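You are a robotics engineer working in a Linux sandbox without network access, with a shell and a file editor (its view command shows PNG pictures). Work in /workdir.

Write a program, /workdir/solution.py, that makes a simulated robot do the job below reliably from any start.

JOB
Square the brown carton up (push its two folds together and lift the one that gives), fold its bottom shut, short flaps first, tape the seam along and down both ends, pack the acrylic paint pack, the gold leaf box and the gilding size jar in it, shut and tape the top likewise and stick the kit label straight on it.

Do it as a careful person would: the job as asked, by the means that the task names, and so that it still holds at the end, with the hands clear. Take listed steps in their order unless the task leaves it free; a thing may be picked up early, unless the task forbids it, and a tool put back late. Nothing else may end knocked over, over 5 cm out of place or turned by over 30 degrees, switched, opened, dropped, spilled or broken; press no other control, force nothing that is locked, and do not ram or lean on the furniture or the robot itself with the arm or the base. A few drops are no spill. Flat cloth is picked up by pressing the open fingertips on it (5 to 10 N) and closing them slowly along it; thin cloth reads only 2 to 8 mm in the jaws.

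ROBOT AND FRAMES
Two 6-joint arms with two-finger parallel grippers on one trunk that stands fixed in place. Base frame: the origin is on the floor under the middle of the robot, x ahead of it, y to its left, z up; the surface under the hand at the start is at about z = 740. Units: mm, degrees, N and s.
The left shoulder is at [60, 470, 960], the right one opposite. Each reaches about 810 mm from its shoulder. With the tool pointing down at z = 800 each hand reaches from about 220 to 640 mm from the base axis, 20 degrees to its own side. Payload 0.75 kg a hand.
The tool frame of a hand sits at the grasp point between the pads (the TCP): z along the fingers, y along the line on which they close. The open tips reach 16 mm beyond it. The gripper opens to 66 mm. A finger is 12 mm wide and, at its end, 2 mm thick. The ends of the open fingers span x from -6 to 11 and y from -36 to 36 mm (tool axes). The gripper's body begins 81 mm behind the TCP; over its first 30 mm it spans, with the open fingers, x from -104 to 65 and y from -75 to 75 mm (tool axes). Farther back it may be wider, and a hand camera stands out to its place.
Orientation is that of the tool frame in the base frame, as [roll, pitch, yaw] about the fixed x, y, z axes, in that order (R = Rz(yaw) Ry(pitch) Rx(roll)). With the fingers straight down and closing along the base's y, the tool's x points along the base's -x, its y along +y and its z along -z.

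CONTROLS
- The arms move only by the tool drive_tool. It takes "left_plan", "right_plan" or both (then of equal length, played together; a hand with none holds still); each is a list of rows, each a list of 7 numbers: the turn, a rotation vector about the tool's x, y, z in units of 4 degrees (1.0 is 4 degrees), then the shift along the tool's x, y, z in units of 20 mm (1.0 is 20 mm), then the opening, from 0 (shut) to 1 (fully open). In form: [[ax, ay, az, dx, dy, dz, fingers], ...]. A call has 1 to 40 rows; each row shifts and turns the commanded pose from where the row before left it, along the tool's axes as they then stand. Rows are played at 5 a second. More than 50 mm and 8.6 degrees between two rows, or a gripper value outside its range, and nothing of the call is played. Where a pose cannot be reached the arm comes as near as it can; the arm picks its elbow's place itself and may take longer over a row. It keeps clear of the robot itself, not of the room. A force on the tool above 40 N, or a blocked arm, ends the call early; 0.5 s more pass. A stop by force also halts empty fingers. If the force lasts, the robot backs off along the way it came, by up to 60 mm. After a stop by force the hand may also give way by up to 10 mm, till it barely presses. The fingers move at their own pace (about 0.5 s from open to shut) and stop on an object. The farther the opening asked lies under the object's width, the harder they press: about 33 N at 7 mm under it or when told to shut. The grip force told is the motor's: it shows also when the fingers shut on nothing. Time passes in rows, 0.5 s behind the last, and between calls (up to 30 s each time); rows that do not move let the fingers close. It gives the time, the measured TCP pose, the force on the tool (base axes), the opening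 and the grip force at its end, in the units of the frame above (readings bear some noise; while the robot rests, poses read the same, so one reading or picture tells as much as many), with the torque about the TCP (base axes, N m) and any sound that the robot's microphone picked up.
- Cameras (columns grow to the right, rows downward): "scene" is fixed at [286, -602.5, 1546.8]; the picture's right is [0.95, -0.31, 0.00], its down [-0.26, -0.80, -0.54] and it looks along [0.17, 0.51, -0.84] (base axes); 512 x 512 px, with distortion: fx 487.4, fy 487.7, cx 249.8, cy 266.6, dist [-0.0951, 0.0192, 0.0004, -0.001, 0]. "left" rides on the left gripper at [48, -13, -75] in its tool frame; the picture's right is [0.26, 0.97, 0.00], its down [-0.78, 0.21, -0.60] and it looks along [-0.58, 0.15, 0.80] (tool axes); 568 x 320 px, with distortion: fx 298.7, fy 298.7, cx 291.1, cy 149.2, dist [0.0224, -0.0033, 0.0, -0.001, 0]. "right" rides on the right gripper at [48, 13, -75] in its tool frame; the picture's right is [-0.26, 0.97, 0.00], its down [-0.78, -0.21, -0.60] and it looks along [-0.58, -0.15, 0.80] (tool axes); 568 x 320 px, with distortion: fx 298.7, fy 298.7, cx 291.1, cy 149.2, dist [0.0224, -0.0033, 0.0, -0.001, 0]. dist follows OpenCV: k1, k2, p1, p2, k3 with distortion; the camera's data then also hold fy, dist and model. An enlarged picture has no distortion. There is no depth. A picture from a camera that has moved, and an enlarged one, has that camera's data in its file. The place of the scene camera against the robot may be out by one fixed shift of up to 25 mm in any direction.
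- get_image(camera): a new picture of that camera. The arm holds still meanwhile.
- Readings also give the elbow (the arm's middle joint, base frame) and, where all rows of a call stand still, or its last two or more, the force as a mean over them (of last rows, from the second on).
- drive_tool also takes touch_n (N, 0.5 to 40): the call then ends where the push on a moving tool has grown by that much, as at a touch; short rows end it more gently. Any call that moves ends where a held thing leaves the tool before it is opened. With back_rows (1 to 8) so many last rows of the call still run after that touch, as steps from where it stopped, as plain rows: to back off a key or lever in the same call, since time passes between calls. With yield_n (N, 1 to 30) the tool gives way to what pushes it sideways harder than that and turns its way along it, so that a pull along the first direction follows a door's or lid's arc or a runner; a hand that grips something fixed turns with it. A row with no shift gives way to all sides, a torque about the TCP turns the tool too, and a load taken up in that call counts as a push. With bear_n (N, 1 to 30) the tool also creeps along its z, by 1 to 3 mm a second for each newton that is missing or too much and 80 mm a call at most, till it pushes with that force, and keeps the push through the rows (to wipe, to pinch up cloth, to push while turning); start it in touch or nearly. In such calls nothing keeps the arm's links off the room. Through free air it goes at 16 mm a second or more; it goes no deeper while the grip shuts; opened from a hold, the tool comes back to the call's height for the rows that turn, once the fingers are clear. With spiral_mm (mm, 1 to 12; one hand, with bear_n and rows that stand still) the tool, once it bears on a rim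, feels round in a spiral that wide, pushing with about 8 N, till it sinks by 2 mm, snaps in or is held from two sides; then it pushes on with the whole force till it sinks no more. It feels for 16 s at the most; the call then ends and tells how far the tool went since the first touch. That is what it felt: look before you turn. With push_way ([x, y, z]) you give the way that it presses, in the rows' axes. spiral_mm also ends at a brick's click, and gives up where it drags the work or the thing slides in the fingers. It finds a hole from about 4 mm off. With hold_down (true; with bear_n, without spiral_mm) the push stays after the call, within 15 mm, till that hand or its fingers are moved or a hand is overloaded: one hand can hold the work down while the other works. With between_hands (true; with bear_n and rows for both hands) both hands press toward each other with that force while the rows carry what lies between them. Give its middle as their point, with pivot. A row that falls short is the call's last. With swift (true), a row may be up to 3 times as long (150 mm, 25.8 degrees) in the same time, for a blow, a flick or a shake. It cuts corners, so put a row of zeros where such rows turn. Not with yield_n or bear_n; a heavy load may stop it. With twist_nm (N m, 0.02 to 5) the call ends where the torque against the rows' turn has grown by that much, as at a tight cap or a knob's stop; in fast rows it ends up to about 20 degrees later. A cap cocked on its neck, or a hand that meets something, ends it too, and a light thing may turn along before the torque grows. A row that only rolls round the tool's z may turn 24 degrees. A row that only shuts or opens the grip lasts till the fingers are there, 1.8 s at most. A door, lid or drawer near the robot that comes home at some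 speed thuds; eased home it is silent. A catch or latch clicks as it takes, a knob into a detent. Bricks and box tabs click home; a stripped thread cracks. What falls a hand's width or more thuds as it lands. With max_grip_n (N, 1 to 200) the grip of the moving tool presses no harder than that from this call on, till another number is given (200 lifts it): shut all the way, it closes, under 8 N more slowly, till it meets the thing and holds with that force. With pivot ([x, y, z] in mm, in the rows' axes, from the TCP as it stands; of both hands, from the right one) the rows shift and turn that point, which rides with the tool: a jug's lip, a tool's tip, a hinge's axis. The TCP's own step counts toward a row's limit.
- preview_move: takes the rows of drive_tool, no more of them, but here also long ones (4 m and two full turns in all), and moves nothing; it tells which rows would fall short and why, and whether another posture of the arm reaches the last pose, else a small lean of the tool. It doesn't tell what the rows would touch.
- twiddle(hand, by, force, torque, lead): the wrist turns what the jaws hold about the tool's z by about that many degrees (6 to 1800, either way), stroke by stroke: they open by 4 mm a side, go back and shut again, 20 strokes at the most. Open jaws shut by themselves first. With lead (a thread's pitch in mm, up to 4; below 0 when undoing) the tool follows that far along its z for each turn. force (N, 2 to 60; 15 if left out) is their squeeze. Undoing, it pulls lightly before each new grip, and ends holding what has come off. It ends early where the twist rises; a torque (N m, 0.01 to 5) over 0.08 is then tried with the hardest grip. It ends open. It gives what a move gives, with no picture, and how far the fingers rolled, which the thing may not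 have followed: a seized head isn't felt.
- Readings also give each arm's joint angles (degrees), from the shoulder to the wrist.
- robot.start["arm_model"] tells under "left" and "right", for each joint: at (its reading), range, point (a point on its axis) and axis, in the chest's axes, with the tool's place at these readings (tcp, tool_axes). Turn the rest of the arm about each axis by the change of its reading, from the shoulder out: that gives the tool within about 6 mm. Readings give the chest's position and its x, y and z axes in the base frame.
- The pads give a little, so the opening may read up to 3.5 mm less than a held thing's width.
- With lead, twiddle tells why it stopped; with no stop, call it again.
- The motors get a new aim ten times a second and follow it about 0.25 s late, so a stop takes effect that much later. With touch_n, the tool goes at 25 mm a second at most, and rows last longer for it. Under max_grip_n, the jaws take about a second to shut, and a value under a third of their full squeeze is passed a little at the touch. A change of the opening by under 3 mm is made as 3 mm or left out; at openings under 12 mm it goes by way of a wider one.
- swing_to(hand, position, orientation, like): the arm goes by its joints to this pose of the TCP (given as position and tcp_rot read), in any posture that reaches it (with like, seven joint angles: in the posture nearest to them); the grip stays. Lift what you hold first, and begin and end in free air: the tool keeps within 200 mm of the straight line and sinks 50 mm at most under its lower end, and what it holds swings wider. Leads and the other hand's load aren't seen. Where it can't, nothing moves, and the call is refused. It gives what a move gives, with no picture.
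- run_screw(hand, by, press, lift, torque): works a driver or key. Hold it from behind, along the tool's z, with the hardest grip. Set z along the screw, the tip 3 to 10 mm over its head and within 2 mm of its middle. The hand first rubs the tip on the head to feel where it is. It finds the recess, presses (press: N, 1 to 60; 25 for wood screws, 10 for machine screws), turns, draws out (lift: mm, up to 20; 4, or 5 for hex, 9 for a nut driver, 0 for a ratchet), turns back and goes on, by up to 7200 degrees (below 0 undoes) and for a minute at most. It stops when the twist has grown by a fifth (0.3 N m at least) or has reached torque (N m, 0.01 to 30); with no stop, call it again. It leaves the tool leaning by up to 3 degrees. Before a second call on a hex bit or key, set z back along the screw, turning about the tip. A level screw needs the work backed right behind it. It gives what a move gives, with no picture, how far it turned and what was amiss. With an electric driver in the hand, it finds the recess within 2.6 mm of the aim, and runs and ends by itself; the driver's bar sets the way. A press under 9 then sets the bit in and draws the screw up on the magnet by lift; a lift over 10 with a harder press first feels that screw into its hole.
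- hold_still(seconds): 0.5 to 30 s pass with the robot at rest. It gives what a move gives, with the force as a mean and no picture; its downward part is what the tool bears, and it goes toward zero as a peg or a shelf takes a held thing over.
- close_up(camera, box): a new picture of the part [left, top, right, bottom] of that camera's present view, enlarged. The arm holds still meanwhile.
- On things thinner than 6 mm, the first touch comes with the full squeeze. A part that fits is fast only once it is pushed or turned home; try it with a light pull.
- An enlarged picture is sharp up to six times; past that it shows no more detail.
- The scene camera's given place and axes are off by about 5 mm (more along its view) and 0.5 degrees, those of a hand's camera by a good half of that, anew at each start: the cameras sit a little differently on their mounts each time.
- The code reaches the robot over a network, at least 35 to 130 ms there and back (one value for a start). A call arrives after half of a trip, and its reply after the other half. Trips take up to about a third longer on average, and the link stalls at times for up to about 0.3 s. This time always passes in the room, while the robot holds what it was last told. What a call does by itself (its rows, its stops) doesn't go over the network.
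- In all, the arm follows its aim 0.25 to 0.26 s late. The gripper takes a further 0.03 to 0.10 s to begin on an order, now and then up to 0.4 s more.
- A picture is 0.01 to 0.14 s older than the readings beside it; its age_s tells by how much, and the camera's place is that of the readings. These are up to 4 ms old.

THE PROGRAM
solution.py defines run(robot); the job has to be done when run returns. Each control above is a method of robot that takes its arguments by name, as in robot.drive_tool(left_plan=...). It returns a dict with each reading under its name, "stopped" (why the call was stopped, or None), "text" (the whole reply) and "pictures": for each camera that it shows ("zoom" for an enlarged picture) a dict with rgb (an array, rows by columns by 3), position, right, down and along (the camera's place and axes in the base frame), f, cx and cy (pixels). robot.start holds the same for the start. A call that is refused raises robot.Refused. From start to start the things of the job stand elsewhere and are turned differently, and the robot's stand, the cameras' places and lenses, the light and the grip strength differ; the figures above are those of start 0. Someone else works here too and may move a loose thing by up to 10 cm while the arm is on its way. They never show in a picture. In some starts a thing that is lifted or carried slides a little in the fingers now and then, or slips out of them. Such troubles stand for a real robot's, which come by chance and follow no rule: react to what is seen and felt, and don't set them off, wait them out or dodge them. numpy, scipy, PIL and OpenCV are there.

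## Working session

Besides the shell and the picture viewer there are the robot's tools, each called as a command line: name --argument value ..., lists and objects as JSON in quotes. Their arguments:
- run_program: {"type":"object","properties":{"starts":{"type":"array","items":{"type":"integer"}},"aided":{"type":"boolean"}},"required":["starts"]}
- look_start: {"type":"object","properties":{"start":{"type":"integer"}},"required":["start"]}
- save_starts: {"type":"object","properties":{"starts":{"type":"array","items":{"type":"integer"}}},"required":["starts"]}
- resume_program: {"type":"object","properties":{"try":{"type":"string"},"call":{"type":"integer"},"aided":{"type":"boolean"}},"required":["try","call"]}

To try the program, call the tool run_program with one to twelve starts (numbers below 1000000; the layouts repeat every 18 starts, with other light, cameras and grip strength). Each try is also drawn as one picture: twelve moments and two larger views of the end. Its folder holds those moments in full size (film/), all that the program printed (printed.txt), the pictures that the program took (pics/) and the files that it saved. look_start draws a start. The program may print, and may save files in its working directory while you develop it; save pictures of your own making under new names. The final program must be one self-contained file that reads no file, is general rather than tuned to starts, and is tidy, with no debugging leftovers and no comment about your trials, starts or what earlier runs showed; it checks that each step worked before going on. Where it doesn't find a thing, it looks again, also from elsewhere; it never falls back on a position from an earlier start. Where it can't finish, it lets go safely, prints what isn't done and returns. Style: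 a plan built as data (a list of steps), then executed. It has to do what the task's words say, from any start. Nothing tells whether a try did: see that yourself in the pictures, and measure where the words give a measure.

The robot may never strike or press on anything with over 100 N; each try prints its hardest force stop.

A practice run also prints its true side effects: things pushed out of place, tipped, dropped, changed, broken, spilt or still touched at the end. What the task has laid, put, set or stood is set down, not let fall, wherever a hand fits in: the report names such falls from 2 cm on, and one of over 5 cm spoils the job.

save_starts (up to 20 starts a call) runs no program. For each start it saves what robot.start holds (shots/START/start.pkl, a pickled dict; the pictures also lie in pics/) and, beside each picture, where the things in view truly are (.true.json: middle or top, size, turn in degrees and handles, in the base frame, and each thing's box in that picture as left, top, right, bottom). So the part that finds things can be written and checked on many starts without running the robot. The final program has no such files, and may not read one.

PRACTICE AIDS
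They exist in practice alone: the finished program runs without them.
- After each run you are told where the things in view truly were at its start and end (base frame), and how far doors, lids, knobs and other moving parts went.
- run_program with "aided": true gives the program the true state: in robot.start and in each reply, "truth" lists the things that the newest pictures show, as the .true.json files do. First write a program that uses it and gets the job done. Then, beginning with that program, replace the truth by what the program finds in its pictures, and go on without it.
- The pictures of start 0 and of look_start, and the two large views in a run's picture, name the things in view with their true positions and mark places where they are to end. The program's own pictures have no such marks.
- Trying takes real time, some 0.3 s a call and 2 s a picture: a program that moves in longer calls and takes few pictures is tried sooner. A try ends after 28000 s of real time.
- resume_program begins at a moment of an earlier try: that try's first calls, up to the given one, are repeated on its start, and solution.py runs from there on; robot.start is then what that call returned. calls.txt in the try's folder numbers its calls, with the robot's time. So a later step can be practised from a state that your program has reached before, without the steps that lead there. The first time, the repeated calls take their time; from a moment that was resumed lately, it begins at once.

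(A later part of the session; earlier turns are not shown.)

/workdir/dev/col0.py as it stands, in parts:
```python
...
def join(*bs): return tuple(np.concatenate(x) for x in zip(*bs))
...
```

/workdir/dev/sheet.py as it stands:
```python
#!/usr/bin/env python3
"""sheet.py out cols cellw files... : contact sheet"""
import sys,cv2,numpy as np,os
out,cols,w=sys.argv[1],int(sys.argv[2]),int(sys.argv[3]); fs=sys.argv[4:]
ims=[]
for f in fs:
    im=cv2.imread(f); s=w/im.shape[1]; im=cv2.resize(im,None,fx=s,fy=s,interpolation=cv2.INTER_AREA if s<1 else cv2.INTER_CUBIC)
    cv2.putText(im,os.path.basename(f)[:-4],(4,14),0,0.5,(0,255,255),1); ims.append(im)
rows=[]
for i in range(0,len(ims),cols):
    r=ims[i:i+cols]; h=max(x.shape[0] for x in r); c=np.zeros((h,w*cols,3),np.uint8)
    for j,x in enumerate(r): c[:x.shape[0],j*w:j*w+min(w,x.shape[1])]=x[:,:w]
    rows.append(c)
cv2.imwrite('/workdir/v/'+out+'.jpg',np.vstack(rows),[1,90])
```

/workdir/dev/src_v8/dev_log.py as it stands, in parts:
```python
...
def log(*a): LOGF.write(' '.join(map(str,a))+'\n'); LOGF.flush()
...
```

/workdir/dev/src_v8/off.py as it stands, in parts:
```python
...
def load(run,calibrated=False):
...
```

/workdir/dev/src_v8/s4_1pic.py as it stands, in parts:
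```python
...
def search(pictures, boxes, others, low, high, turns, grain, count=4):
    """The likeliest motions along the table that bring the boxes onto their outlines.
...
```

View /workdir/v/a.jpg

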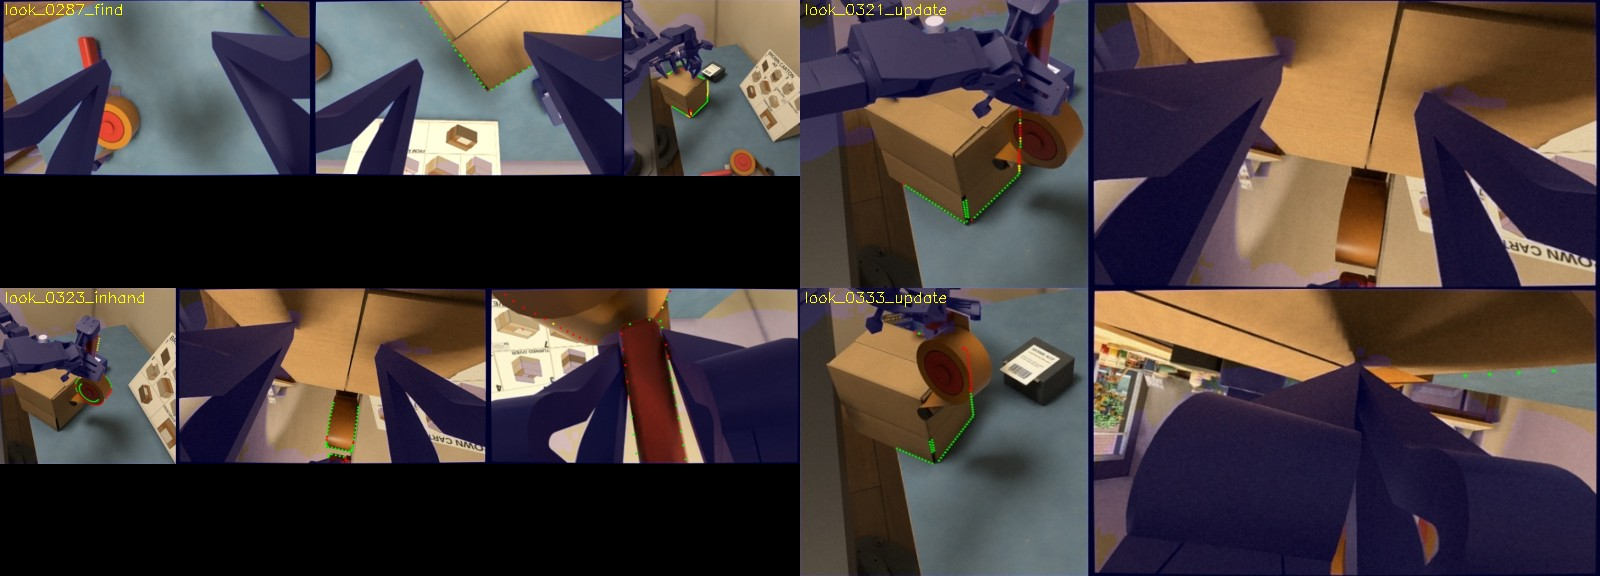

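```bash
cd /workdir; cat src/s3_world.py; cat src/dev_log.py | head -150
```

```text
# ---------------------------------------------------------------------------- the things

TABLE = 740.0
LENGTH, WIDTH, CARD, FLAP = 210.0, 150.0, 3.5, 76.0
LONG_HINGE, SHORT_HINGE = 50.5, 47.0            # from the carton's middle
LONG_FLAP, SHORT_FLAP = 204.0, 142.0
FAR, LEFT, NEAR, RIGHT = range(4)               # the walls of a carton that stands
FLAT, AJAR = 2.0, 7.0                           # angles between the walls of the carton
SPRUNG = 45.0                                   # to which a folded long flap springs back

ROBOT_BOXES = [box_between((-260, -640, 700), (195, 640, 835))] + [
    box_between((-20, y - 80, 835), (140, y + 80, 990)) for y in (-470, 470)]
# Till the table has been looked over: anything low in front, anything tall at the back.
UNSEEN = [box_between((200, -800, 0), (900, 600, 860)), box_between((620, -800, 0), (900, 600, 1100))]

# The label sticks out of the feeder toward its -x.
LABEL_LENGTH, LABEL_WIDTH, LABEL_EDGE, FEEDER_HEIGHT = 114.0, 76.0, -83.0, 75.0
LABEL = Box(shift(), vec(LABEL_LENGTH / 2, LABEL_WIDTH / 2, .2), "white")
FEEDER = [LABEL.moved(shift(LABEL_EDGE + LABEL_LENGTH / 2, 0, FEEDER_HEIGHT)),
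          box_between((-59, -60, 0), (59, 60, FEEDER_HEIGHT - .5))]

LEAFLET = [box_between((0, -210, 0), (2, 210, 297), "white").moved(rot_y(27.5)),
           box_between((10, -210, 0), (193, 210, 5))]

# The tape gun's frame: x from the handle to the roller, z along the roll's axle.
GUN_HEIGHT, GUN_WEIGHT = 29.0, 4.0
ROLL, ROLLER, BLADE = vec(36.5, 10, 0), vec(141, -50, 1), vec(129.5, -23.5, 1)
ROLLER_RADIUS = 12.5
GUN = [drum(ROLL, 36, 52, "red"), drum(ROLL, 52, 49, "orange"),
       box_between((-151, -27.5, -16), (-25, -8, 16), "red"), box_between((80, -63, -29), (154, -15, 29))]
GUN_BALLS = np.array(
    [(*(ROLL + 28 * vec(cos(a), sin(a), 0)), 31) for a in range(0, 360, 45)]
    + [(x, -18, 0, 20) for x in range(-138, -20, 28)]
    + [(x, y, z, 14) for x, y in ((141, -50), (122, -32), (100, -35)) for z in (-15, 15)], float)


@dataclass
class Thing:
    """A rigid thing. It has no pose till it is found, nor while it is held or packed."""
    name: str
    shape: list
    grain: float = 9.0          # steps in which to search for it
    turns: float = 180.0        # how far from its usual heading it can look different
    height: float = 0.0         # of its frame over the table
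    pose: np.ndarray = None

    @property
    def spread(self):
        return vec(15, 15, 10 if self.turns else 0)

    def boxes(self):
        return [] if self.pose is None else [box.moved(self.pose) for box in self.shape]

    def at(self, pose):
        return replace(self, pose=pose)

    def varied(self, values):
        return self.at(shift(*values[:2]) @ self.pose @ rot_z(values[2]))

    def rivals(self):
        """Other shapes that the thing may have where it is."""
        return []

    def postures(self):
        """The ways in which it may rest on the table."""
        return [self if self.pose is not None else self.at(shift(z=TABLE + self.height))]


@dataclass
class Item(Thing):
    """A thing to pack; its frame is at the middle of its foot, x along its length."""
    across: float = 0.0         # how far from the carton's seam it goes, toward the near wall
    slot: np.ndarray = None     # its pose in the carton, once it is packed

    @classmethod
    def sized(cls, name, size, colour, across, is_round=False):
        box = Box(shift(z=size[2] / 2), vec(*size) / 2, colour, is_round)
        return cls(name, [box], turns=0 if is_round else 90, across=across)

    @property
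    def size(self):
        return 2 * self.shape[0].half

    @property
    def slots(self):
        """Its poses in the left and the right half of the carton."""
        return [shift(along, self.across, CARD / 2 - SHORT_HINGE) @ rot_z(90) for along in (41, -41)]

    def settle_in(self, carton, pose):
        """Count the item as packed, in the slot that is nearest to that pose."""
        spot = origin(invert(carton.pose) @ pose)
        self.pose, self.slot = None, min(self.slots, key=lambda slot: np.linalg.norm(origin(slot) - spot))

    def box(self, pose=None):
        return self.shape[0].moved(self.pose if pose is None else pose)


@dataclass
class Carton:
    """The pose is at the carton's middle, x along the long walls and z along the folds.

    flaps[0] are the flaps at the +z end and flaps[1] the others, each angle counted inward from
    its wall's plane. Of a carton that stands, z points up and x to the left; of one that lies,
    y points up.
    """
    pose: np.ndarray
    shear: float = 90.0
    flaps: np.ndarray = field(default_factory=lambda: np.zeros((2, 4)))
    name, grain, turns = "carton", 14.0, 45.0

    @classmethod
    def lying(cls, base, shear):
        """On a long wall whose middle is at `base` on the table, +z toward the base's -x."""
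        across = vec(cos(shear), sin(shear), 0) * WIDTH / 2
        return cls(base @ shift(z=CARD) @ rot_z(-90) @ rot_x(90) @ shift(*across), shear)

    @property
    def base(self):
        return self.pose @ invert(Carton.lying(np.eye(4), self.shear).pose)

    @property
    def stands(self):
        return abs(self.pose[2, 2]) > .7

    @property
    def stands_on_bottom(self):
        return self.stands and self.flaps[1].min() > 60

    def is_under(self, point):
        return (np.abs(place(invert(self.pose), point)[:2]) < (LENGTH / 2, WIDTH / 2)).all()

    @property
    def spread(self):
        """How far a look may correct the place, the heading, the shear and each flap."""
        if self.shear < AJAR:
            return np.r_[15, 15, 8, np.zeros(9)]
        loose = (self.flaps < 60) * (vec(12, 1.5) if self.stands else vec(4, 4))[:, None]
        return np.r_[15, 15, 8, 4, loose.ravel()]

    def at(self, pose):
        return replace(self, pose=pose)

    def varied(self, values):
        shear = self.shear + values[3]
        if self.stands:
            pose = shift(*values[:2]) @ self.pose @ rot_z(values[2])
        else:
            pose = Carton.lying(shift(*values[:2]) @ self.base @ rot_z(values[2]), shear).pose
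        return Carton(pose, shear, self.flaps + values[4:].reshape(2, 4))

    def rivals(self):
        if not self.stands:
            return [Carton.lying(self.base, shear) for shear in (FLAT, *range(12, 125, 13))
                    if abs(shear - self.shear) > 6 and self.flaps.max() < 45]
        free = [[NEAR], [FAR], [NEAR, FAR]] + [[LEFT], [RIGHT]] * bool(self.flaps[0, [NEAR, FAR]].max() < 30)
        return [self.with_flaps(walls, angle) for walls in free for angle in (-30, 5, SPRUNG, 90)
                if np.abs(angle - self.flaps[0, walls]).min() > 20]

    def postures(self):
        """As it is believed to be, sheared otherwise, or as it was before its last quarter turn."""
        unturned = self.tipped(-90).moved_to(*origin(self.pose)[:2], heading(self.pose)).upright()
        return [self] + ([] if self.stands else self.rivals()[:8:2]) + [unturned] * bool(self.shear > 60)

    def moved_to(self, x, y, toward):
        """The carton on the table at that place, its left end pointing toward that azimuth."""
        height = WIDTH / 2 + CARD
        if self.stands:
            height = LONG_HINGE + (CARD / 2 if self.upright().flaps[1].min() > 45 else FLAP)
        turned = rot_z(wrap(toward - heading(self.pose), 180))[:3, :3] @ self.pose[:3, :3]
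        pose = shift(x, y, TABLE + height)
        pose[:3, :3] = turned
        return self.at(pose)

    def tipped(self, angle=90):
        """Turned so that what is uppermost goes away from the robot."""
        return self.at(self.pose @ rot_x(angle * np.sign(self.pose[1, 0])))

    def with_flaps(self, walls, angle):
        flaps = self.flaps.copy()
        flaps[0, list(walls)] = angle
        return replace(self, flaps=flaps)

    def sprung(self):
        return self.with_flaps((NEAR, FAR), np.minimum(self.flaps[0, [NEAR, FAR]], SPRUNG))

    def upright(self):
        """The same carton; if it stands, described with z upward and x to the left."""
        carton = self
        if not carton.stands:
            return carton
        if carton.pose[2, 2] < 0:
            carton = Carton(carton.pose @ rot_x(180), 180 - carton.shear,
                            carton.flaps[::-1, [NEAR, LEFT, FAR, RIGHT]])
        if abs(wrap(heading(carton.pose) - 105)) > 90:
            carton = Carton(carton.pose @ rot_z(180), carton.shear, np.roll(carton.flaps, 2, 1))
        return carton

    def boxes(self):
        """For each wall: the wall, its flap at +z and its flap at -z."""
        along, across = X * LENGTH / 2, vec(cos(self.shear), sin(self.shear), 0) * WIDTH / 2
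        sides = ((-across, 0), (along, self.shear), (across, 180), (-along, self.shear + 180))
        panels = []
        for wall, (middle, direction) in enumerate(sides):
            width, hinge, flap = ((WIDTH, SHORT_HINGE, SHORT_FLAP) if wall % 2
                                  else (LENGTH, LONG_HINGE, LONG_FLAP))
            plane = self.pose @ shift(*middle) @ rot_z(direction) @ shift(y=-CARD / 2)
            panels.append(Box(plane, vec(width / 2, CARD / 2, hinge), "card"))
            for end, angle in zip((1, -1), self.flaps[:, wall]):
                pose = plane @ shift(z=end * hinge) @ rot_x(-end * angle) @ shift(z=end * FLAP / 2)
                panels.append(Box(pose, vec(flap, CARD, FLAP) / 2, "card"))
        return panels


class Room:
    """What the arms must keep off. Outside of routes, fingers and loads may reach the table.

    Loose boxes can be moved out of the way, so coming near them only leaves less to spare.
    """

    def __init__(self, boxes, loose=()):
        self.boxes, self.loose = ROBOT_BOXES + boxes, loose

    def loose_gaps(self, balls):
        return np.maximum(gaps(balls, self.loose), IN_THE_WAY) - 5

    def gaps(self, balls, strict=False):
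        low = balls[..., FIRST_FOREARM_BALL:None if strict else FIRST_FINGER_BALL, :]
        balls = balls[..., FIRST_FOREARM_BALL:, :]
        return np.min([gaps(balls, self.boxes), self.loose_gaps(balls),
                       (low[..., 2] - low[..., 3]).min(-1) - TABLE], 0)


class Scene:
    """Where the things are believed to be."""

    def __init__(self):
        self.carton = None
        self.items = [Item.sized("acrylic paint pack", (110, 52, 28), "green", 0),
                      Item.sized("gold leaf box", (85, 50, 32), "glossy", 28),
                      Item.sized("gilding size jar", (48, 48, 41), "pale", -45, is_round=True)]
        self.gun = Thing("tape gun", GUN, turns=80, height=GUN_HEIGHT)
        self.feeder = Thing("label feeder", FEEDER, turns=60)
        self.leaflet = Thing("leaflet", LEAFLET, grain=20, turns=20)
        self.unseen = UNSEEN
        self.near_edge, self.left_edge = 200.0, 500.0       # of the table

    @property
    def table(self):
        return box_between((self.near_edge, self.left_edge - 1300, TABLE - 20),
                           (self.near_edge + 700, self.left_edge, TABLE), "table")

    def things(self):
        return [thing for thing in (self.carton, self.gun, self.feeder, self.leaflet, *self.items)
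                if thing is not None and thing.pose is not None]

    def loose_items(self):
        return [item for item in self.items if item.pose is not None]

    def packed_boxes(self, carton):
        return [item.box(carton.pose @ item.slot) for item in self.items if item.slot is not None]

    def boxes(self, *but):
        left_out = [thing.name for thing in but]
        return [box for thing in self.things() if thing.name not in left_out for box in thing.boxes()]

    def room(self, *but):
        return Room(self.unseen + self.boxes(*but))




# ---- logging and checkpoints
import re
CFG = json.load(open('/workdir/src/cfg.json'))
STRENGTH={}; T0=time.time(); LOGF = open('log.txt','w'); NCALL=[0]; LAST={}; TRUTH={}
def log(*a): LOGF.write(' '.join(map(str,a))+'\n'); LOGF.flush()
_call=Rig.call
def call(self,control,**k):
    if NCALL[0]==CFG.get('calls'): NCALL[0]+=1; raise Enough()
    NCALL[0]+=1; r=_call(self,control,**k); LAST.update(r)
    for h in('left','right'): STRENGTH[h]=max(STRENGTH.get(h,0),r.get(h+'_grip_force',0))
    for t in r.get('truth') or []:
        if r.get('pictures'): TRUTH[t['name']]=FRESH[t['name']]=t
    for l in r['text'].split('\n'):
        if l.startswith('heard'): log('     ',l)
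        elif control in('drive_tool','swing_to') and l.strip() and not re.match(r'(time|left|right|chest|truth|stops so)',l) and not r.get('stopped'): log('      TEXT',NCALL[0],l[:260])
    if r.get('stopped'): log('      STOP',r['stopped'])
    return r
Rig.call=call
def status(a):
    e=invert(a.target)@a.pose
    return f"{a.name[0]} {origin(a.pose).round().astype(int)} e{origin(a.pose)-origin(a.target)} r{np.linalg.norm(turn_of(e)):.1f} F{np.round(LAST.get(a.name+'_force',[0])).astype(int)} w{a.width:.1f}"+(f' q{a.joints.round().astype(int)} dq{(a.joints-a.row[:6]).round().astype(int)}' if CFG.get('q') else '')
_play=Rig.play
def play(self,*legs,**o):
    if legs[0].name in CFG.get('split',[]) and len(legs[0].stretches)>CFG.get('chunk',1):
        k=CFG.get('chunk',1)
        for i in range(0,len(legs[0].stretches),k):
            play(self,*(l._replace(stretches=l.stretches[i:i+k]) for l in legs),**o)
        return
    try: _play(self,*legs,**o)
    finally:
        if legs[0].name not in CFG.get('mute',['near','leave','in','shut','open','above','up']): log(f"  {NCALL[0]:4d} {legs[0].name:8s}",' | '.join(status(l.arm) for l in legs))
    if legs[0].name in CFG.get('snap',[]) : snap(self,legs[0].name)
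Rig.play=play
def snap(rig,tag):
    if 'zoom' in CFG and tag not in('carton','items'): r=rig.call('close_up',camera='scene',box=CFG['zoom']); im=r['pictures']['zoom']
    else: r=rig.call('get_image',camera='scene'); im=r['pictures']['scene']
    cv2.imwrite(f'snap_{NCALL[0]:04d}_{tag}.jpg',im['rgb'][...,::-1])
    if r.get('truth'):
        c=true_carton(r['truth'])
        if rig.right.load.weight==GUN_WEIGHT: log('       gun',true_roller(r['truth']))
        log('       true',*([[t['centre'],t.get('yaw'),t.get('tilt')] for t in r['truth'] if t['name'] in CFG['watch']] if 'watch' in CFG else [show(c) if c else None]))
        for a in rig.arms:
            for t in r['truth']:
                if a.load.weight and t['name'] in CFG.get('watch',[]) and 'carton' not in t['name']: log('       in hand',place(invert(a.pose),place(GAUGE[0],t['centre'])))
    for h in CFG.get('hands',[]): cv2.imwrite(f'snap_{NCALL[0]:04d}_{tag}_{h}.jpg',rig.call('get_image',camera=h)['pictures'][h]['rgb'][...,::-1])
    return r
_swing=Rig.swing
def swing(self,arm,j):
    if np.abs(arm.joints[:3]-j[:3]).max()>.1 and abs(abs(j[4])-BENT)>.01: log('      swing',arm.name,arm.joints,j)
    r=_swing(self,arm,j)
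    if not r: log('      REFUSED',NCALL[0],arm.name,arm.joints.round(),j.round(),origin(arm.pose).round(),origin(arm.hand(j)).round(),ROUTE[0])
    return r
_tr=Rig.take_route
def take_route(s,arm,*a):
    r=_tr(s,arm,*a)
    if not r: log('      STUCK',NCALL[0],arm.name,arm.joints.round(),arm.row[:6].round(),ROUTE[0])
    return r
Rig.take_route=take_route
ROUTE=['']; _fr=find_route
def find_route(a,g,f): r=_fr(a,g,f); ROUTE[0]=' '.join(str(x.round().astype(int)) for x in r); return r
Rig.swing=swing
def enc(v):
    if isinstance(v,(Carton,Thing)): return ('@',type(v).__name__,{k:enc(x) for k,x in v.__dict__.items()})
    if isinstance(v,Box): return ('@','Box',v._asdict())
    if isinstance(v,list): return [enc(x) for x in v]
    return v
def dec(v):
    if isinstance(v,tuple) and v and isinstance(v[0],str) and v[0]=='@': return globals()[v[1]](**{k:dec(x) for k,x in v[2].items() if k!='spot'})
    if isinstance(v,list): return [dec(x) for x in v]
    return v
def cameras(E): return [E.fixed,*E.hands.values()]
def state(job):
    arms={a.name:{k:(v.__dict__ if k=='load' else v) for k,v in a.__dict__.items()} for a in job.rig.arms}
    return dict(n=NCALL[0],arms=arms,scene={k:enc(v) for k,v in job.scene.__dict__.items()},cams=[(c.error,c.mount,c.table_tone) for c in cameras(job.eyes)],truth=TRUTH,gauge=GAUGE[0])
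def save_state(job,name): pickle.dump(state(job),open(name,'wb'))
def load_state(job,name):
    S=pickle.load(open(name,'rb')); NCALL[0]=S['n']; TRUTH.update(S['truth']); GAUGE[0]=S['gauge']
    for a in job.rig.arms:
        for k,v in S['arms'][a.name].items(): setattr(a,k,Load(**v) if k=='load' else v)
        if 'trimmed_at' not in S['arms'][a.name]: a.trimmed_at=a.row[:6].copy()
    for k,v in S['scene'].items(): setattr(job.scene,k,dec(v))
    for a,b in zip(job.scene.items,Scene().items): a.across=b.across
    for c,v in zip(cameras(job.eyes),S['cams']): c.error,c.mount,c.table_tone=v
GAUGE=[np.eye(4)]; FRESH={}
def versus(thing):
    if thing.pose is None: return 'none'
    if isinstance(thing,Carton):
        t=true_carton(FRESH.values())
        if t is None: return show(thing)
        t=t.at(GAUGE[0]@t.pose); return show(thing)+'\n             true '+show(t)
    n={'tape gun':'red tape gun','label feeder':'kit label'}.get(thing.name,thing.name); c=origin(thing.boxes()[0].pose if n=='kit label' else thing.pose); s=f'{thing.name} {c[:2]} {heading(thing.pose):.0f}'
    t=FRESH.get(n)
    if t and n!='leaflet': s+=f" err {(c-place(GAUGE[0],t['centre']))[:2]} {wrap(heading(thing.pose)-t['yaw']-90*(n=='kit label')-heading(GAUGE[0]),180) if thing.turns else 0:.1f}"
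    return s
FITS=[]; SHOTS=[]
_P=Picture.__init__
def _pinit(s,camera,shot,body):
    _P(s,camera,shot,body); s.shot=shot; s.n=NCALL[0]; SHOTS[:]=[shot]
    if CFG.get('rec'): pickle.dump(dict(cam=camera.name,shot=shot,body=body,read=s.read),open(f'p{NCALL[0]:04d}.pkl','wb'))
Picture.__init__=_pinit
_refine=Eyes.refine
def refine(s,thing,pictures,*a,**k):
    r=_refine(s,thing,pictures,*a,**k); FITS[:]=[f for f in FITS if f[1] is pictures]+[(r,pictures,s.surroundings(thing))]; return r
Eyes.refine=refine
def spy(name):
    old=getattr(Eyes,name)
    def new(s,thing,*a,**k):
        FITS.clear(); FRESH.clear(); n=NCALL[0]; r='raised'
        try: r=old(s,thing,*a,**k); return r
        finally:
            if FITS:
                last=[f for f in FITS if f[1] is FITS[-1][1]]; b=max(last,key=lambda f:f[0].fit.score); f=b[0].fit
                log(f'    {n:4d} {name} {r} [{f.matched}/{f.shown} d{f.doubt:.1f} n{len(FITS)} p{len(b[1])}]',versus(thing))
                cv2.imwrite(f'look_{n:04d}_{name}.jpg',strip([draw(p,b[0].thing.boxes(),b[2]) for p in b[1][-4:]]))
    setattr(Eyes,name,new)
spy('find'); spy('confirm'); spy('update')
JOB=[]
_ji=Job.__init__
def ji(s,r): _ji(s,r); JOB.append(s)
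Job.__init__=ji
def seam_frame(): return invert(top_of(JOB[0].scene.carton)@shift(z=CARD/2))
def true_roller(truth):
    for t in truth:
        if 'tape gun' in t['name']:
            f=lambda p: place(seam_frame(),place(GAUGE[0],p)); c,h=f(t['centre']),f(t['handles'][0])
            s2=azimuth((c-h)[[0,2]])+np.degrees(math.atan2(17.5,93)); r=c[[0,2]]+141*vec(cos(s2),sin(s2))-50*vec(sin(s2),-cos(s2))
            return f'true slant {s2:.0f} roller [{r[0]:.0f} {c[1]+1.5*(c[1]-h[1]):.0f} {r[1]:.0f}]'
_ih=Eyes.in_hand
def in_hand(s,thing,arm,grip):
    FRESH.clear(); n=NCALL[0]; g=s.glance; P=[]; s.glance=lambda *a:(P.extend(g(*a)),P)[1]
    r=_ih(s,thing,arm,grip); del s.glance; F=seam_frame()
    log(f'    {n:4d} in_hand [{r.fit.matched}/{r.fit.shown} p{len(P)}]',r.fit.values,'nominal',place(F@arm.pose@invert(grip),ROLLER).round(),'seen',place(F@r.thing.pose,ROLLER).round(),true_roller(FRESH.values()))
    cv2.imwrite(f'look_{n:04d}_inhand.jpg',strip([draw(p,r.thing.boxes(),BACKDROP) for p in P]))
    return r
Eyes.in_hand=in_hand
def told(name):
    old=globals()[name]
    def new(job,*a): n=NCALL[0]; r=old(job,*a); log(f'    {n:4d} {name} {r} ({NCALL[0]-n} calls)'); cv2.imwrite(f'look_{n:04d}_{name}.jpg',SHOTS[-1]['rgb'][...,::-1]); return r
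    globals()[name]=new
told('tape_shows'); told('item_shows'); told('label_skew')
_survey=Eyes.survey
def survey(s):
    _survey(s); FRESH.update(TRUTH); t=true_carton(TRUTH.values())
    if t: GAUGE[0]=s.scene.carton.pose@invert(tidy(t).pose)
    log('    edges',s.scene.near_edge,s.scene.left_edge,'gauge',place(GAUGE[0],(400,-100,740))-(400,-100,740),f'{heading(GAUGE[0]):.1f}','offs',*(a.offsets for a in s.rig.arms))
    for th in s.scene.things(): log('      ',versus(th).split('\n')[0])
Eyes.survey=survey
_cal=Eyes.calibrate
```

```bash
cd /workdir; cat > /tmp/tilt.py <<'EOF'
import re,glob,sys
for f in sorted(glob.glob('/workdir/runs/*/log.txt'),key=lambda f:int(f.split('/')[-2].split('_')[0])):
    run=f.split('/')[-2]
    if int(run.split('_')[0])<int(sys.argv[1]): continue
    L=open(f).read().split('\n')
    last=None;press=None;pre=None
    for i,l in enumerate(L):
        if l.startswith('             true'): last=l
        if re.search(r'catch\s+l',l): pre=last
        if re.search(r'press\s+l .* w[3-6]\d',l): press=l
        if re.search(r' start\s+r ',l) and last and press:
            c=lambda s:re.sub(r'\s+',' ',s).replace('[ ','[').replace('. ',' ')
            try:
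                g=lambda s:[float(x) for x in re.search(r'up \[(.*?)\]',s).group(1).split()]
                a,b=g(pre),g(last)
                print(run[:12].ljust(12),c(re.search(r'e\[.*?\]',press).group(0)).ljust(20),'moved',[round(y-x) for x,y in zip(a,b)],'z',round(b[2]),c(re.search(r'az.*?tilt \d+',last).group(0)),c(re.search(r'\] (\[[^\]]*\])\s*$',last).group(1)),'| start',c(re.search(r'e\[.*?\]',l).group(0)),l.split()[-1])
            except Exception as e: print(run,'?',e)
EOF
python /tmp/tilt.py 100 | grep "z 8"
```

```text
101_start97  e[-11.9 -0.1 -2.4]   moved [3, 10, 4] z 871 az 125.8 tilt 3 [0 0 -4 0.] | start e[-0.4 1 0.5] w22.1
101_start97  e[-11.9 -0.1 -2.4]   moved [3, 10, 4] z 871 az 125.8 tilt 3 [0 0 -4 0.] | start e[-2.7 3.9 -2.1] w22.4
101_start97  e[-11.9 -0.1 -2.4]   moved [3, 10, 4] z 871 az 125.8 tilt 3 [0 0 -4 0.] | start e[-1.7 2.2 -0.9] w21.8
101_start97  e[-11.9 -0.1 -2.4]   moved [3, 10, 4] z 871 az 125.8 tilt 3 [0 0 -4 0.] | start e[-0.2 -3.9 2.4] w21.8
101_start97  e[-11.9 -0.1 -2.4]   moved [3, 10, 4] z 871 az 125.8 tilt 3 [0 0 -4 0.] | start e[2 -1.7 3.3] w21.8
102_start109 e[-11.6 -0.8 -2.7]   moved [-1, 8, 2] z 869 az 122.7 tilt 4 [0 0 -2 0.] | start e[1.4 -2.4 1.3] w21.7
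102_start98  e[-12.8 -0.1 0.5]    moved [5, 11, 4] z 871 az 124.2 tilt 3 [7 0 -4 0.] | start e[2.5 -1.7 5.3] w21.6
102_start110 e[-11.7 1.6 -1.9]    moved [1, 10, 5] z 872 az 126.3 tilt 3 [0 0 -3 0.] | start e[0.7 -2.8 -0.1] w21.7
102_start102 e[-12.4 1.4 -1.1]    moved [-1, 9, 4] z 871 az 125.1 tilt 4 [0 1 -3 0.] | start e[0.3 -3.8 1.8] w21.6
102_start115 e[-12.5 -1.1 -0.4]   moved [2, 8, 4] z 870 az 125.7 tilt 2 [0 0 -4 -0.] | start e[3.1 -2.8 4.8] w21.7
102_start111 e[-9.1 -1.6 -0.9]    moved [4, 6, 2] z 868 az 119.9 tilt 1 [0 0 -3 -0.] | start e[3.8 -3.7 0.6] w21.8
102_start113 e[-11.9 0.7 -1.3]    moved [4, 12, 5] z 871 az 127.0 tilt 3 [7 0 -3 0.] | start e[3.4 -2.3 5.1] w21.6
102_start108 e[-9.4 0.1 -0.1]     moved [2, 8, 4] z 871 az 125.0 tilt 3 [0 0 -4 0.] | start e[1.8 -3.7 2 ] w21.8
102_start104 e[-11.5 -0.8 -0.4]   moved [-2, 9, 4] z 871 az 124.7 tilt 3 [0 -1 -3 0.] | start e[2.2 -2.8 2.7] w21.8
102_start106 e[-10.7 0 -1.4]      moved [1, 8, 4] z 871 az 124.2 tilt 3 [0 0 -2 0.] | start e[2.9 -4.3 2.9] w21.8
102_start112 e[-12.5 -0.1 -0.9]   moved [4, 10, 4] z 871 az 128.6 tilt 3 [0 0 -4 0.] | start e[-0.2 -0.7 2.6] w21.6
107_start122 e[-10.9 0.3 0.4]     moved [1, 10, 4] z 871 az 127.3 tilt 3 [0 0 -4 0.] | start e[2.9 -3 4.2] w21.7
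107_start128 e[-10.3 1.5 -0.7]    moved [3, 11, 4] z 871 az 127.9 tilt 3 [0 0 -4 -0.] | start e[3.7 -3.2 4.5] w21.8
107_start118 e[-9.5 1.8 0.1]      moved [-1, 8, 4] z 871 az 124.2 tilt 3 [0 0 -3 0.] | start e[3.5 -2.6 2.4] w21.7
107_start120 e[-13.7 -2.7 -1.2]   moved [0, 8, 3] z 870 az 124.6 tilt 3 [0 1 -2 0.] | start e[2.8 -3.5 1.5] w21.8
107_start114 e[-10.8 0.2 -0.7]    moved [2, 10, 5] z 871 az 126.7 tilt 3 [0 -0 -3 0.] | start e[3 -3.1 1.1] w21.8
107_start125 e[-10.1 0.4 0.1]     moved [2, 7, 3] z 870 az 121.4 tilt 2 [0 0 -2 0.] | start e[1.2 -1.4 1.4] w21.8
107_start125 e[-7.4 0.9 -1.1]     moved [0, 4, 2] z 868 az 121.6 tilt 1 [2 0 -1 0.] | start e[1.2 -1 1.7] w21.8
107_start119 e[-8.3 0 1.2]        moved [2, 9, 4] z 871 az 126.6 tilt 3 [0 -0 -4 0.] | start e[23.5 -26.4 2.6] w26.2
107_start119 e[-7 3.6 -0.2]       moved [4, 6, 2] z 868 az 125.2 tilt 2 [0 0 -4 0.] | start e[4.1 -2.4 5.2] w21.8
107_start124 e[-11.2 1 -0.1]      moved [2, 10, 5] z 872 az 127.2 tilt 3 [0 0 -4 0.] | start e[4.4 -3.2 3.3] w21.7
107_start123 e[-12.5 -1.1 -0.8]   moved [2, 8, 3] z 870 az 122.9 tilt 3 [0 1 -4 0.] | start e[2.2 -3.1 0.4] w21.7
107_start126 e[-12.2 1 0.4]       moved [1, 9, 3] z 871 az 125.4 tilt 2 [0 0 -2 0.] | start e[4.7 -1.1 5.7] w21.7
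107_start117 e[-10.3 1.6 -0.8]    moved [5, 12, 4] z 871 az 125.0 tilt 4 [0 0 -3 -0.] | start e[25.1 -27.3 -2.3] w27.8
107_start121 e[-11.3 1.9 -2.5]    moved [4, 10, 4] z 870 az 126.5 tilt 2 [0 0 -4 0.] | start e[3.3 -4.3 2.6] w21.6
```

```bash
cd /workdir/src; sed -n 150,260p dev_log.py; cat build.sh; ./build.sh '{"from":"107_start119","first":7,"upto":7,"calls":375,"setbacks":0,"snap":["start"],"split":["start"],"chunk":1,"zoom":[130,130,290,290]}'; cat ../runs/107_start119/calls.txt | sed -n 335,345p | cut -c1-200
```

```text
_cal=Eyes.calibrate
def calibrate(s,*a): r=_cal(s,*a); f=_refine(s,r,a[1]).fit; log('    calibrated',f.matched,f.shown,len(a[1])); return r
Eyes.calibrate=calibrate
class Enough(Exception): pass
def run(robot):
    import traceback,builtins
    first=CFG.get('first',0)
    if CFG.get('from'): robot.start['pictures']=pickle.load(open(f"/workdir/runs/{CFG['from']}/start.pkl",'rb'))['pictures']
    pickle.dump(dict(robot.start),open('start.pkl','wb'))
    job=Job(robot); count=[0]
    if CFG.get('from'): load_state(job,f"/workdir/runs/{CFG['from']}/ck{first:02d}.pkl")
    def say(*a):
        log('!!',*a); builtins.print(*a)
        if 'Setback' in a[0]:
            if not isinstance(sys.exc_info()[1],Trouble): log(traceback.format_exc(limit=-4))
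            snap(job.rig,'setback'); count[0]+=1
            if count[0]>CFG.get('setbacks',99): raise Enough()
    globals()['print']=say
    def wrapped(i,step):
        def do(job): log(f'== {i} {step.name} (call {NCALL[0]}, t {LAST.get("time",0):.0f}, real {time.time()-T0:.0f})'); step.do(job)
        def check(job):
            r=step.check(job)
            if r and not os.path.exists(f'ck{i+1:02d}.pkl'): save_state(job,f'ck{i+1:02d}.pkl')
            return r
        return step._replace(do=do,check=check)
    try:
        plan=[wrapped(i,s) for i,s in enumerate(PLAN)][first:CFG.get('upto',99)]
        for step in work_through(job,plan): print('Not done:',step.name)
        if 'experiment' in globals(): experiment(job)
        log('end',NCALL[0],STRENGTH,f'real {time.time()-T0:.0f}'); save_state(job,'ck99.pkl')
    except Enough: log('enough')
    except Exception:
        log(traceback.format_exc(limit=-4)); snap(job.rig,'fail')
#!/bin/bash
# build.sh 'json cfg' extra files...
cd /workdir/src; echo "$1" > cfg.json; shift
cat s1_geom.py s2_arm.py s3_world.py s4_*.py s5_*.py s6_main.py dev_common.py dev_log.py "$@" > ../solution.py
python -m py_compile ../solution.py
python - <<'P'
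import json,pickle
c=json.load(open('cfg.json'))
if c.get('from'): print('resume',c['from'],pickle.load(open(f"/workdir/runs/{c['from']}/ck{c['first']:02d}.pkl",'rb'))['n'])
P
resume 107_start119 313
335 707.5 s drive_tool
336 707.6 s close_up
337 707.9 s get_image
338 711.6 s close_up
339 711.8 s get_image
340 712.0 s get_image
341 720.9 s drive_tool
342 722.5 s drive_tool
343 724.5 s drive_tool
344 730.3 s drive_tool
345 731.3 s drive_tool
```

```bash
cd /workdir/src; ./build.sh '{"from":"107_start119","first":7,"upto":8,"calls":375,"setbacks":0,"snap":["start"],"split":["start"],"chunk":1,"zoom":[170,170,330,330]}'; python - <<'EOF'
import pickle
s=pickle.load(open('/workdir/runs/107_start119/p0338.pkl','rb'))['shot']
print({k:v for k,v in s.items() if k!='rgb'})
s=pickle.load(open('/workdir/runs/107_start119/p0000.pkl','rb'))['shot']
import numpy as np
d=np.array([430,-220,920])-np.array(s['position'])
print(s['cx']+s['f']*d@s['right']/(d@s['along']),s['cy']+s['f']*d@s['down']/(d@s['along']))
EOF
```

```text
resume 107_start119 313
{'position': array([ 181.5, -743.2, 1471.5]), 'right': array([ 0.8397, -0.543 ,  0.    ]), 'down': array([-0.3915, -0.6054, -0.693 ]), 'along': array([ 0.3763,  0.5819, -0.7209]), 'f': 658.4, 'cx': 255.1, 'cy': 350.6, 'age_s': 0.103}
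202.65591251835963 246.69821854415866
```

```bash
cd /workdir/src; ./build.sh '{"from":"107_start119","first":7,"upto":8,"calls":372,"setbacks":0,"snap":["start"],"split":["start"],"chunk":1,"zoom":[140,185,260,305]}'
```

```text
resume 107_start119 313
```

resume_program --try "107_start119" --call 313 --aided true

```text
start 119: the program ran to its end; ended at 743 s after 59 calls; force stops 0; side effects: kit carton back bottom is still touched; kit gun is still touched; picture: runs/108_start119/film.png
truly, at the start (base frame, mm): brown carton middle [522.0, -210.0, 742.0], turned -88.0 degrees; acrylic paint pack middle [376.0, 101.0, 754.0], turned -70.0 degrees; brown carton inside top [478.0, -212.0, 818.0], turned -88.0 degrees; gold leaf box middle [324.0, -68.0, 756.0], turned 129.0 degrees; gilding size jar middle [542.0, 107.0, 760.0], turned 46.0 degrees; kit label middle [544.0, -12.0, 815.0], turned -89.0 degrees; brown carton left bottom flap middle [436.0, -183.0, 748.0], turned to 0.0 degrees (shut 90.0, open 0.0); brown carton front bottom flap middle [433.0, -213.0, 742.0], turned to 0.0 degrees (shut 90.0, open 0.0); brown carton back bottom flap middle [438.0, -363.0, 751.0], turned to 0.0 degrees (shut 90.0, open 0.0); brown carton left wall middle [521.0, -180.0, 748.0], turned to 2.0 degrees (shut 90.0, open 0.0); brown carton right bottom flap middle [443.0, -393.0, 744.0], turned to -0.0 degrees (shut 90.0, open 0.0); brown carton back wall middle [527.0, -360.0, 751.0], turned to 178.0 degrees (shut 90.0, open 0.0); label feeder middle [570.0, -11.0, 777.0], turned -89.0 degrees; brown carton right wall middle [528.0, -390.0, 744.0], turned to 2.0 degrees (shut 90.0, open 0.0); brown carton left top flap middle [606.0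, -178.0, 748.0], turned to 0.0 degrees (shut 90.0, open 0.0); brown carton front top flap middle [611.0, -208.0, 742.0], turned to 0.0 degrees (shut 90.0, open 0.0)
truly, at the end (base frame, mm): brown carton middle [300.0, -173.0, 866.0], turned -53.0 degrees; acrylic paint pack middle [437.0, 307.0, 754.0], turned 1.0 degrees; brown carton inside top [361.0, -127.0, 911.0], turned -53.0 degrees; gold leaf box middle [285.0, 307.0, 756.0], turned 2.0 degrees; kit label middle [544.0, -12.0, 815.0], turned -89.0 degrees; red tape gun middle [398.0, -172.0, 1076.0], turned -48.0 degrees; brown carton back bottom flap middle [396.0, -109.0, 917.0], turned to 90.3 degrees (shut 90.0, open 0.0); brown carton left bottom flap middle [320.0, -76.0, 913.0], turned to 90.0 degrees (shut 90.0, open 0.0); brown carton back wall middle [426.0, -86.0, 866.0], turned to 92.6 degrees (shut 90.0, open 0.0); brown carton left wall middle [298.0, -44.0, 866.0], turned to 87.4 degrees (shut 90.0, open 0.0); brown carton front bottom flap middle [330.0, -150.0, 917.0], turned to 90.3 degrees (shut 90.0, open 0.0); brown carton right bottom flap middle [406.0, -183.0, 913.0], turned to 90.0 degrees (shut 90.0, open 0.0); brown carton back top flap middle [426.0, -86.0, 778.0], turned to 0.6 degrees (shut 90.0, open 0.0); brown carton right wall middle [428.0, -214.0, 866.0], turned to 87.4 degrees (shut 90.0, open 0.0); brown carton front top flap middle [299.0, -174.0, 778.0], turned to -1.0 degrees (shut 90.0, open 0.0); brown carton right top flap middle [427.0, -215.0, 782.0], turned to 0.0 degrees (shut 90.0, open 0.0)
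truly, parts that move: brown carton left bottom flap turns from 90 (shut) to 0 (open) degrees: 0 at the start, 0 to 123.5 on the way, 90 at the end; brown carton front bottom flap turns from 90 (shut) to 0 (open) degrees: 0 at the start, 0 to 90.3 on the way, 90.3 at the end; brown carton back bottom flap turns from 90 (shut) to 0 (open) degrees: 0 at the start, 0 to 90.3 on the way, 90.3 at the end; brown carton left wall turns from 90 (shut) to 0 (open) degrees: 2 at the start, 2 to 133.7 on the way, 87.4 at the end; brown carton right bottom flap turns from 90 (shut) to 0 (open) degrees: -0 at the start, -0 to 126.2 on the way, 90 at the end; brown carton back wall turns from 90 (shut) to 0 (open) degrees: 178 at the start, 46.3 to 178 on the way, 92.6 at the end; brown carton right wall turns from 90 (shut) to 0 (open) degrees: 2 at the start, 2 to 133.7 on the way, 87.4 at the end; brown carton left top flap turns from 90 (shut) to 0 (open) degrees: 0 at the start, -0.3 to 0.7 on the way, -0.3 at the end
```

```bash
cd /workdir; cat runs/108_start119/log.txt | grep -v "true up" | sed 's/  */ /g' | cut -c1-150; ls runs/108_start119/snap*; python dev/sheet.py a 4 400 runs/108_start119/snap_*start.jpg
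```

```text
== 7 tape the bottom (call 313, t 0, real 398)
 314 confirm True [118/167 d1.1 n1 p2] tape gun [ 427.9 -649.7] -5 err [ 1.2 -0.5] 0.3
 318 confirm True [102/146 d1.0 n1 p2] tape gun [ 428.9 -649.6] -5 err [ 2.3 -0.5] 1.0
 323 lift r [ 393 -666 855] e[-2.4 -0.4 -4.2] r0.4 F[ -1 0 -10] w21.8
 331 seat r [ 369 -297 1062] e[ 0.2 -1.9 -4.2] r0.4 F[-6 -4 -8] w21.8
 332 round r [ 492 -278 1045] e[ 0.8 -0.1 -5.3] r0.5 F[-9 -4 -7] w21.8
 336 update None [104/127 d1.8 n6 p2] up [ 371.5 -133.9 866.5] az 126.7 tilt 0 sh 88 fl [90. 90. 90. 90.] [ 0. 0. -0. 0.]
 338 in_hand [120/159 p3] [-0.1 0.6 2.6 -0.4 -0.5 3.2] nominal [-140. 2. -36.] seen [-132. -3. -35.] true slant -85 roller [-139 -4 -38]
 342 start r [ 483 -273 1050] e[ 0.7 -2.6 -0.1] r0.3 F[12 0 -2] w21.8
 gun true slant -85 roller [-129 2 -39]
 heard: rip
 344 start r [ 473 -262 1049] e[-1.7 -0.4 -0.5] r1.2 F[12 -3 -2] w21.8
 gun true slant -87 roller [-118 3 -42]
 heard: rip
 346 start r [ 462 -248 1078] e[-3.7 1.5 -5.5] r1.8 F[ 4 -4 -10] w22.1
 gun true slant -92 roller [-116 5 -15]
 348 start r [ 462 -247 1093] e[-3.7 2.3 -4.1] r1.0 F[ 2 -1 -11] w21.8
 gun true slant -92 roller [-117 2 -1]
 350 start r [ 462 -247 1104] e[-3.2 1.8 -2.8] r0.7 F[ 1 0 -10] w21.8
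 gun true slant -91 roller [-114 3 11]
 352 start r [ 462 -247 1115] e[-1.7 -0.6 -2.2] r0.6 F[ 0 -1 -9] w21.8
 gun true slant -90 roller [-110 2 22]
 354 start r [ 458 -240 1116] e[ 1.4 -2.3 0.6] r0.3 F[10 3 1] w21.8
 gun true slant -91 roller [-106 -1 22]
 heard: rip
 356 start r [ 452 -235 1106] e[ 0.2 -3.9 2. ] r0.6 F[8 2 5] w21.8
 gun true slant -91 roller [-98 0 12]
 heard: rip
 358 start r [ 432 -207 1106] e[ 0.5 -1.5 4.9] r0.6 F[6 1 6] w21.8
 gun true slant -90 roller [-60 -2 13]
 heard: rip
 360 start r [ 397 -156 1109] e[ 4.7 -2.3 5. ] r1.1 F[-2 -6 3] w21.8
 gun true slant -95 roller [-12 -5 13]
 362 away l [331 -93 975] e[-0.2 -0.1 -1.1] r0.3 F[ 0 -2 -5] w62.9
 368 press l [380 -52 926] e[-2. -0.7 -0. ] r0.4 F[-1 0 16] w0.0
 368 update None [148/163 d0.9 n1 p2] up [ 367.4 -132. 866.5] az 126.6 tilt 0 sh 87 fl [90. 90. 90. 90.] [ 0. 0. -0. 1.]
enough
runs/108_start119/snap_0343_start.jpg
runs/108_start119/snap_0345_start.jpg
runs/108_start119/snap_0347_start.jpg
runs/108_start119/snap_0349_start.jpg
runs/108_start119/snap_0351_start.jpg
runs/108_start119/snap_0353_start.jpg
runs/108_start119/snap_0355_start.jpg
runs/108_start119/snap_0357_start.jpg
runs/108_start119/snap_0359_start.jpg
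runs/108_start119/snap_0361_start.jpg
```

View /workdir/v/a.jpg

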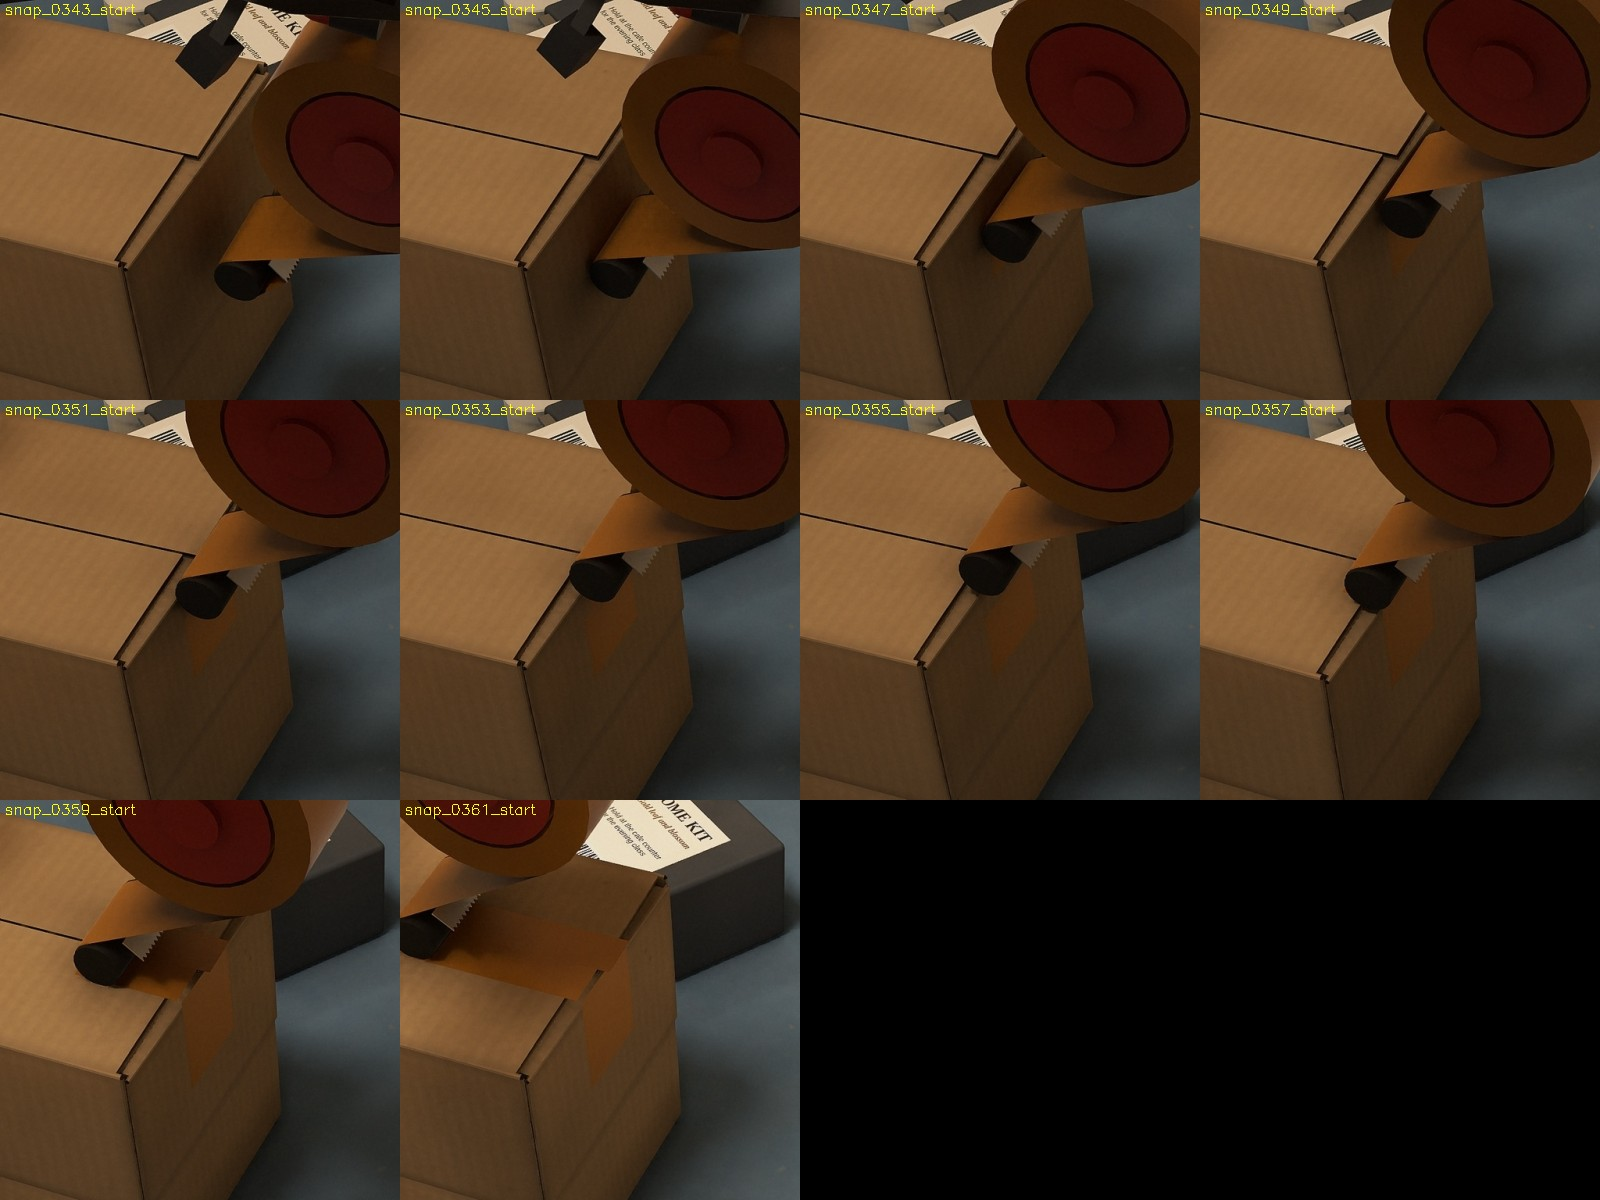

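```bash
cd /workdir; cat > /tmp/pp.py <<'EOF'
import sys,pickle,cv2,glob,os
run,lo,hi=sys.argv[1],int(sys.argv[2]),int(sys.argv[3]); out=[]
os.makedirs('/tmp/pp',exist_ok=True)
for f in sorted(glob.glob(f'/workdir/runs/{run}/p0*.pkl')):
    n=int(f[-8:-4])
    if lo<=n<=hi:
        d=pickle.load(open(f,'rb')); g=f'/tmp/pp/{n}_{d["cam"]}.jpg'; cv2.imwrite(g,d['shot']['rgb'][...,::-1]); out.append(g)
print(' '.join(out))
EOF
python dev/sheet.py a 4 400 $(python /tmp/pp.py 107_start125 321 355)
```

```text
(no output)
```

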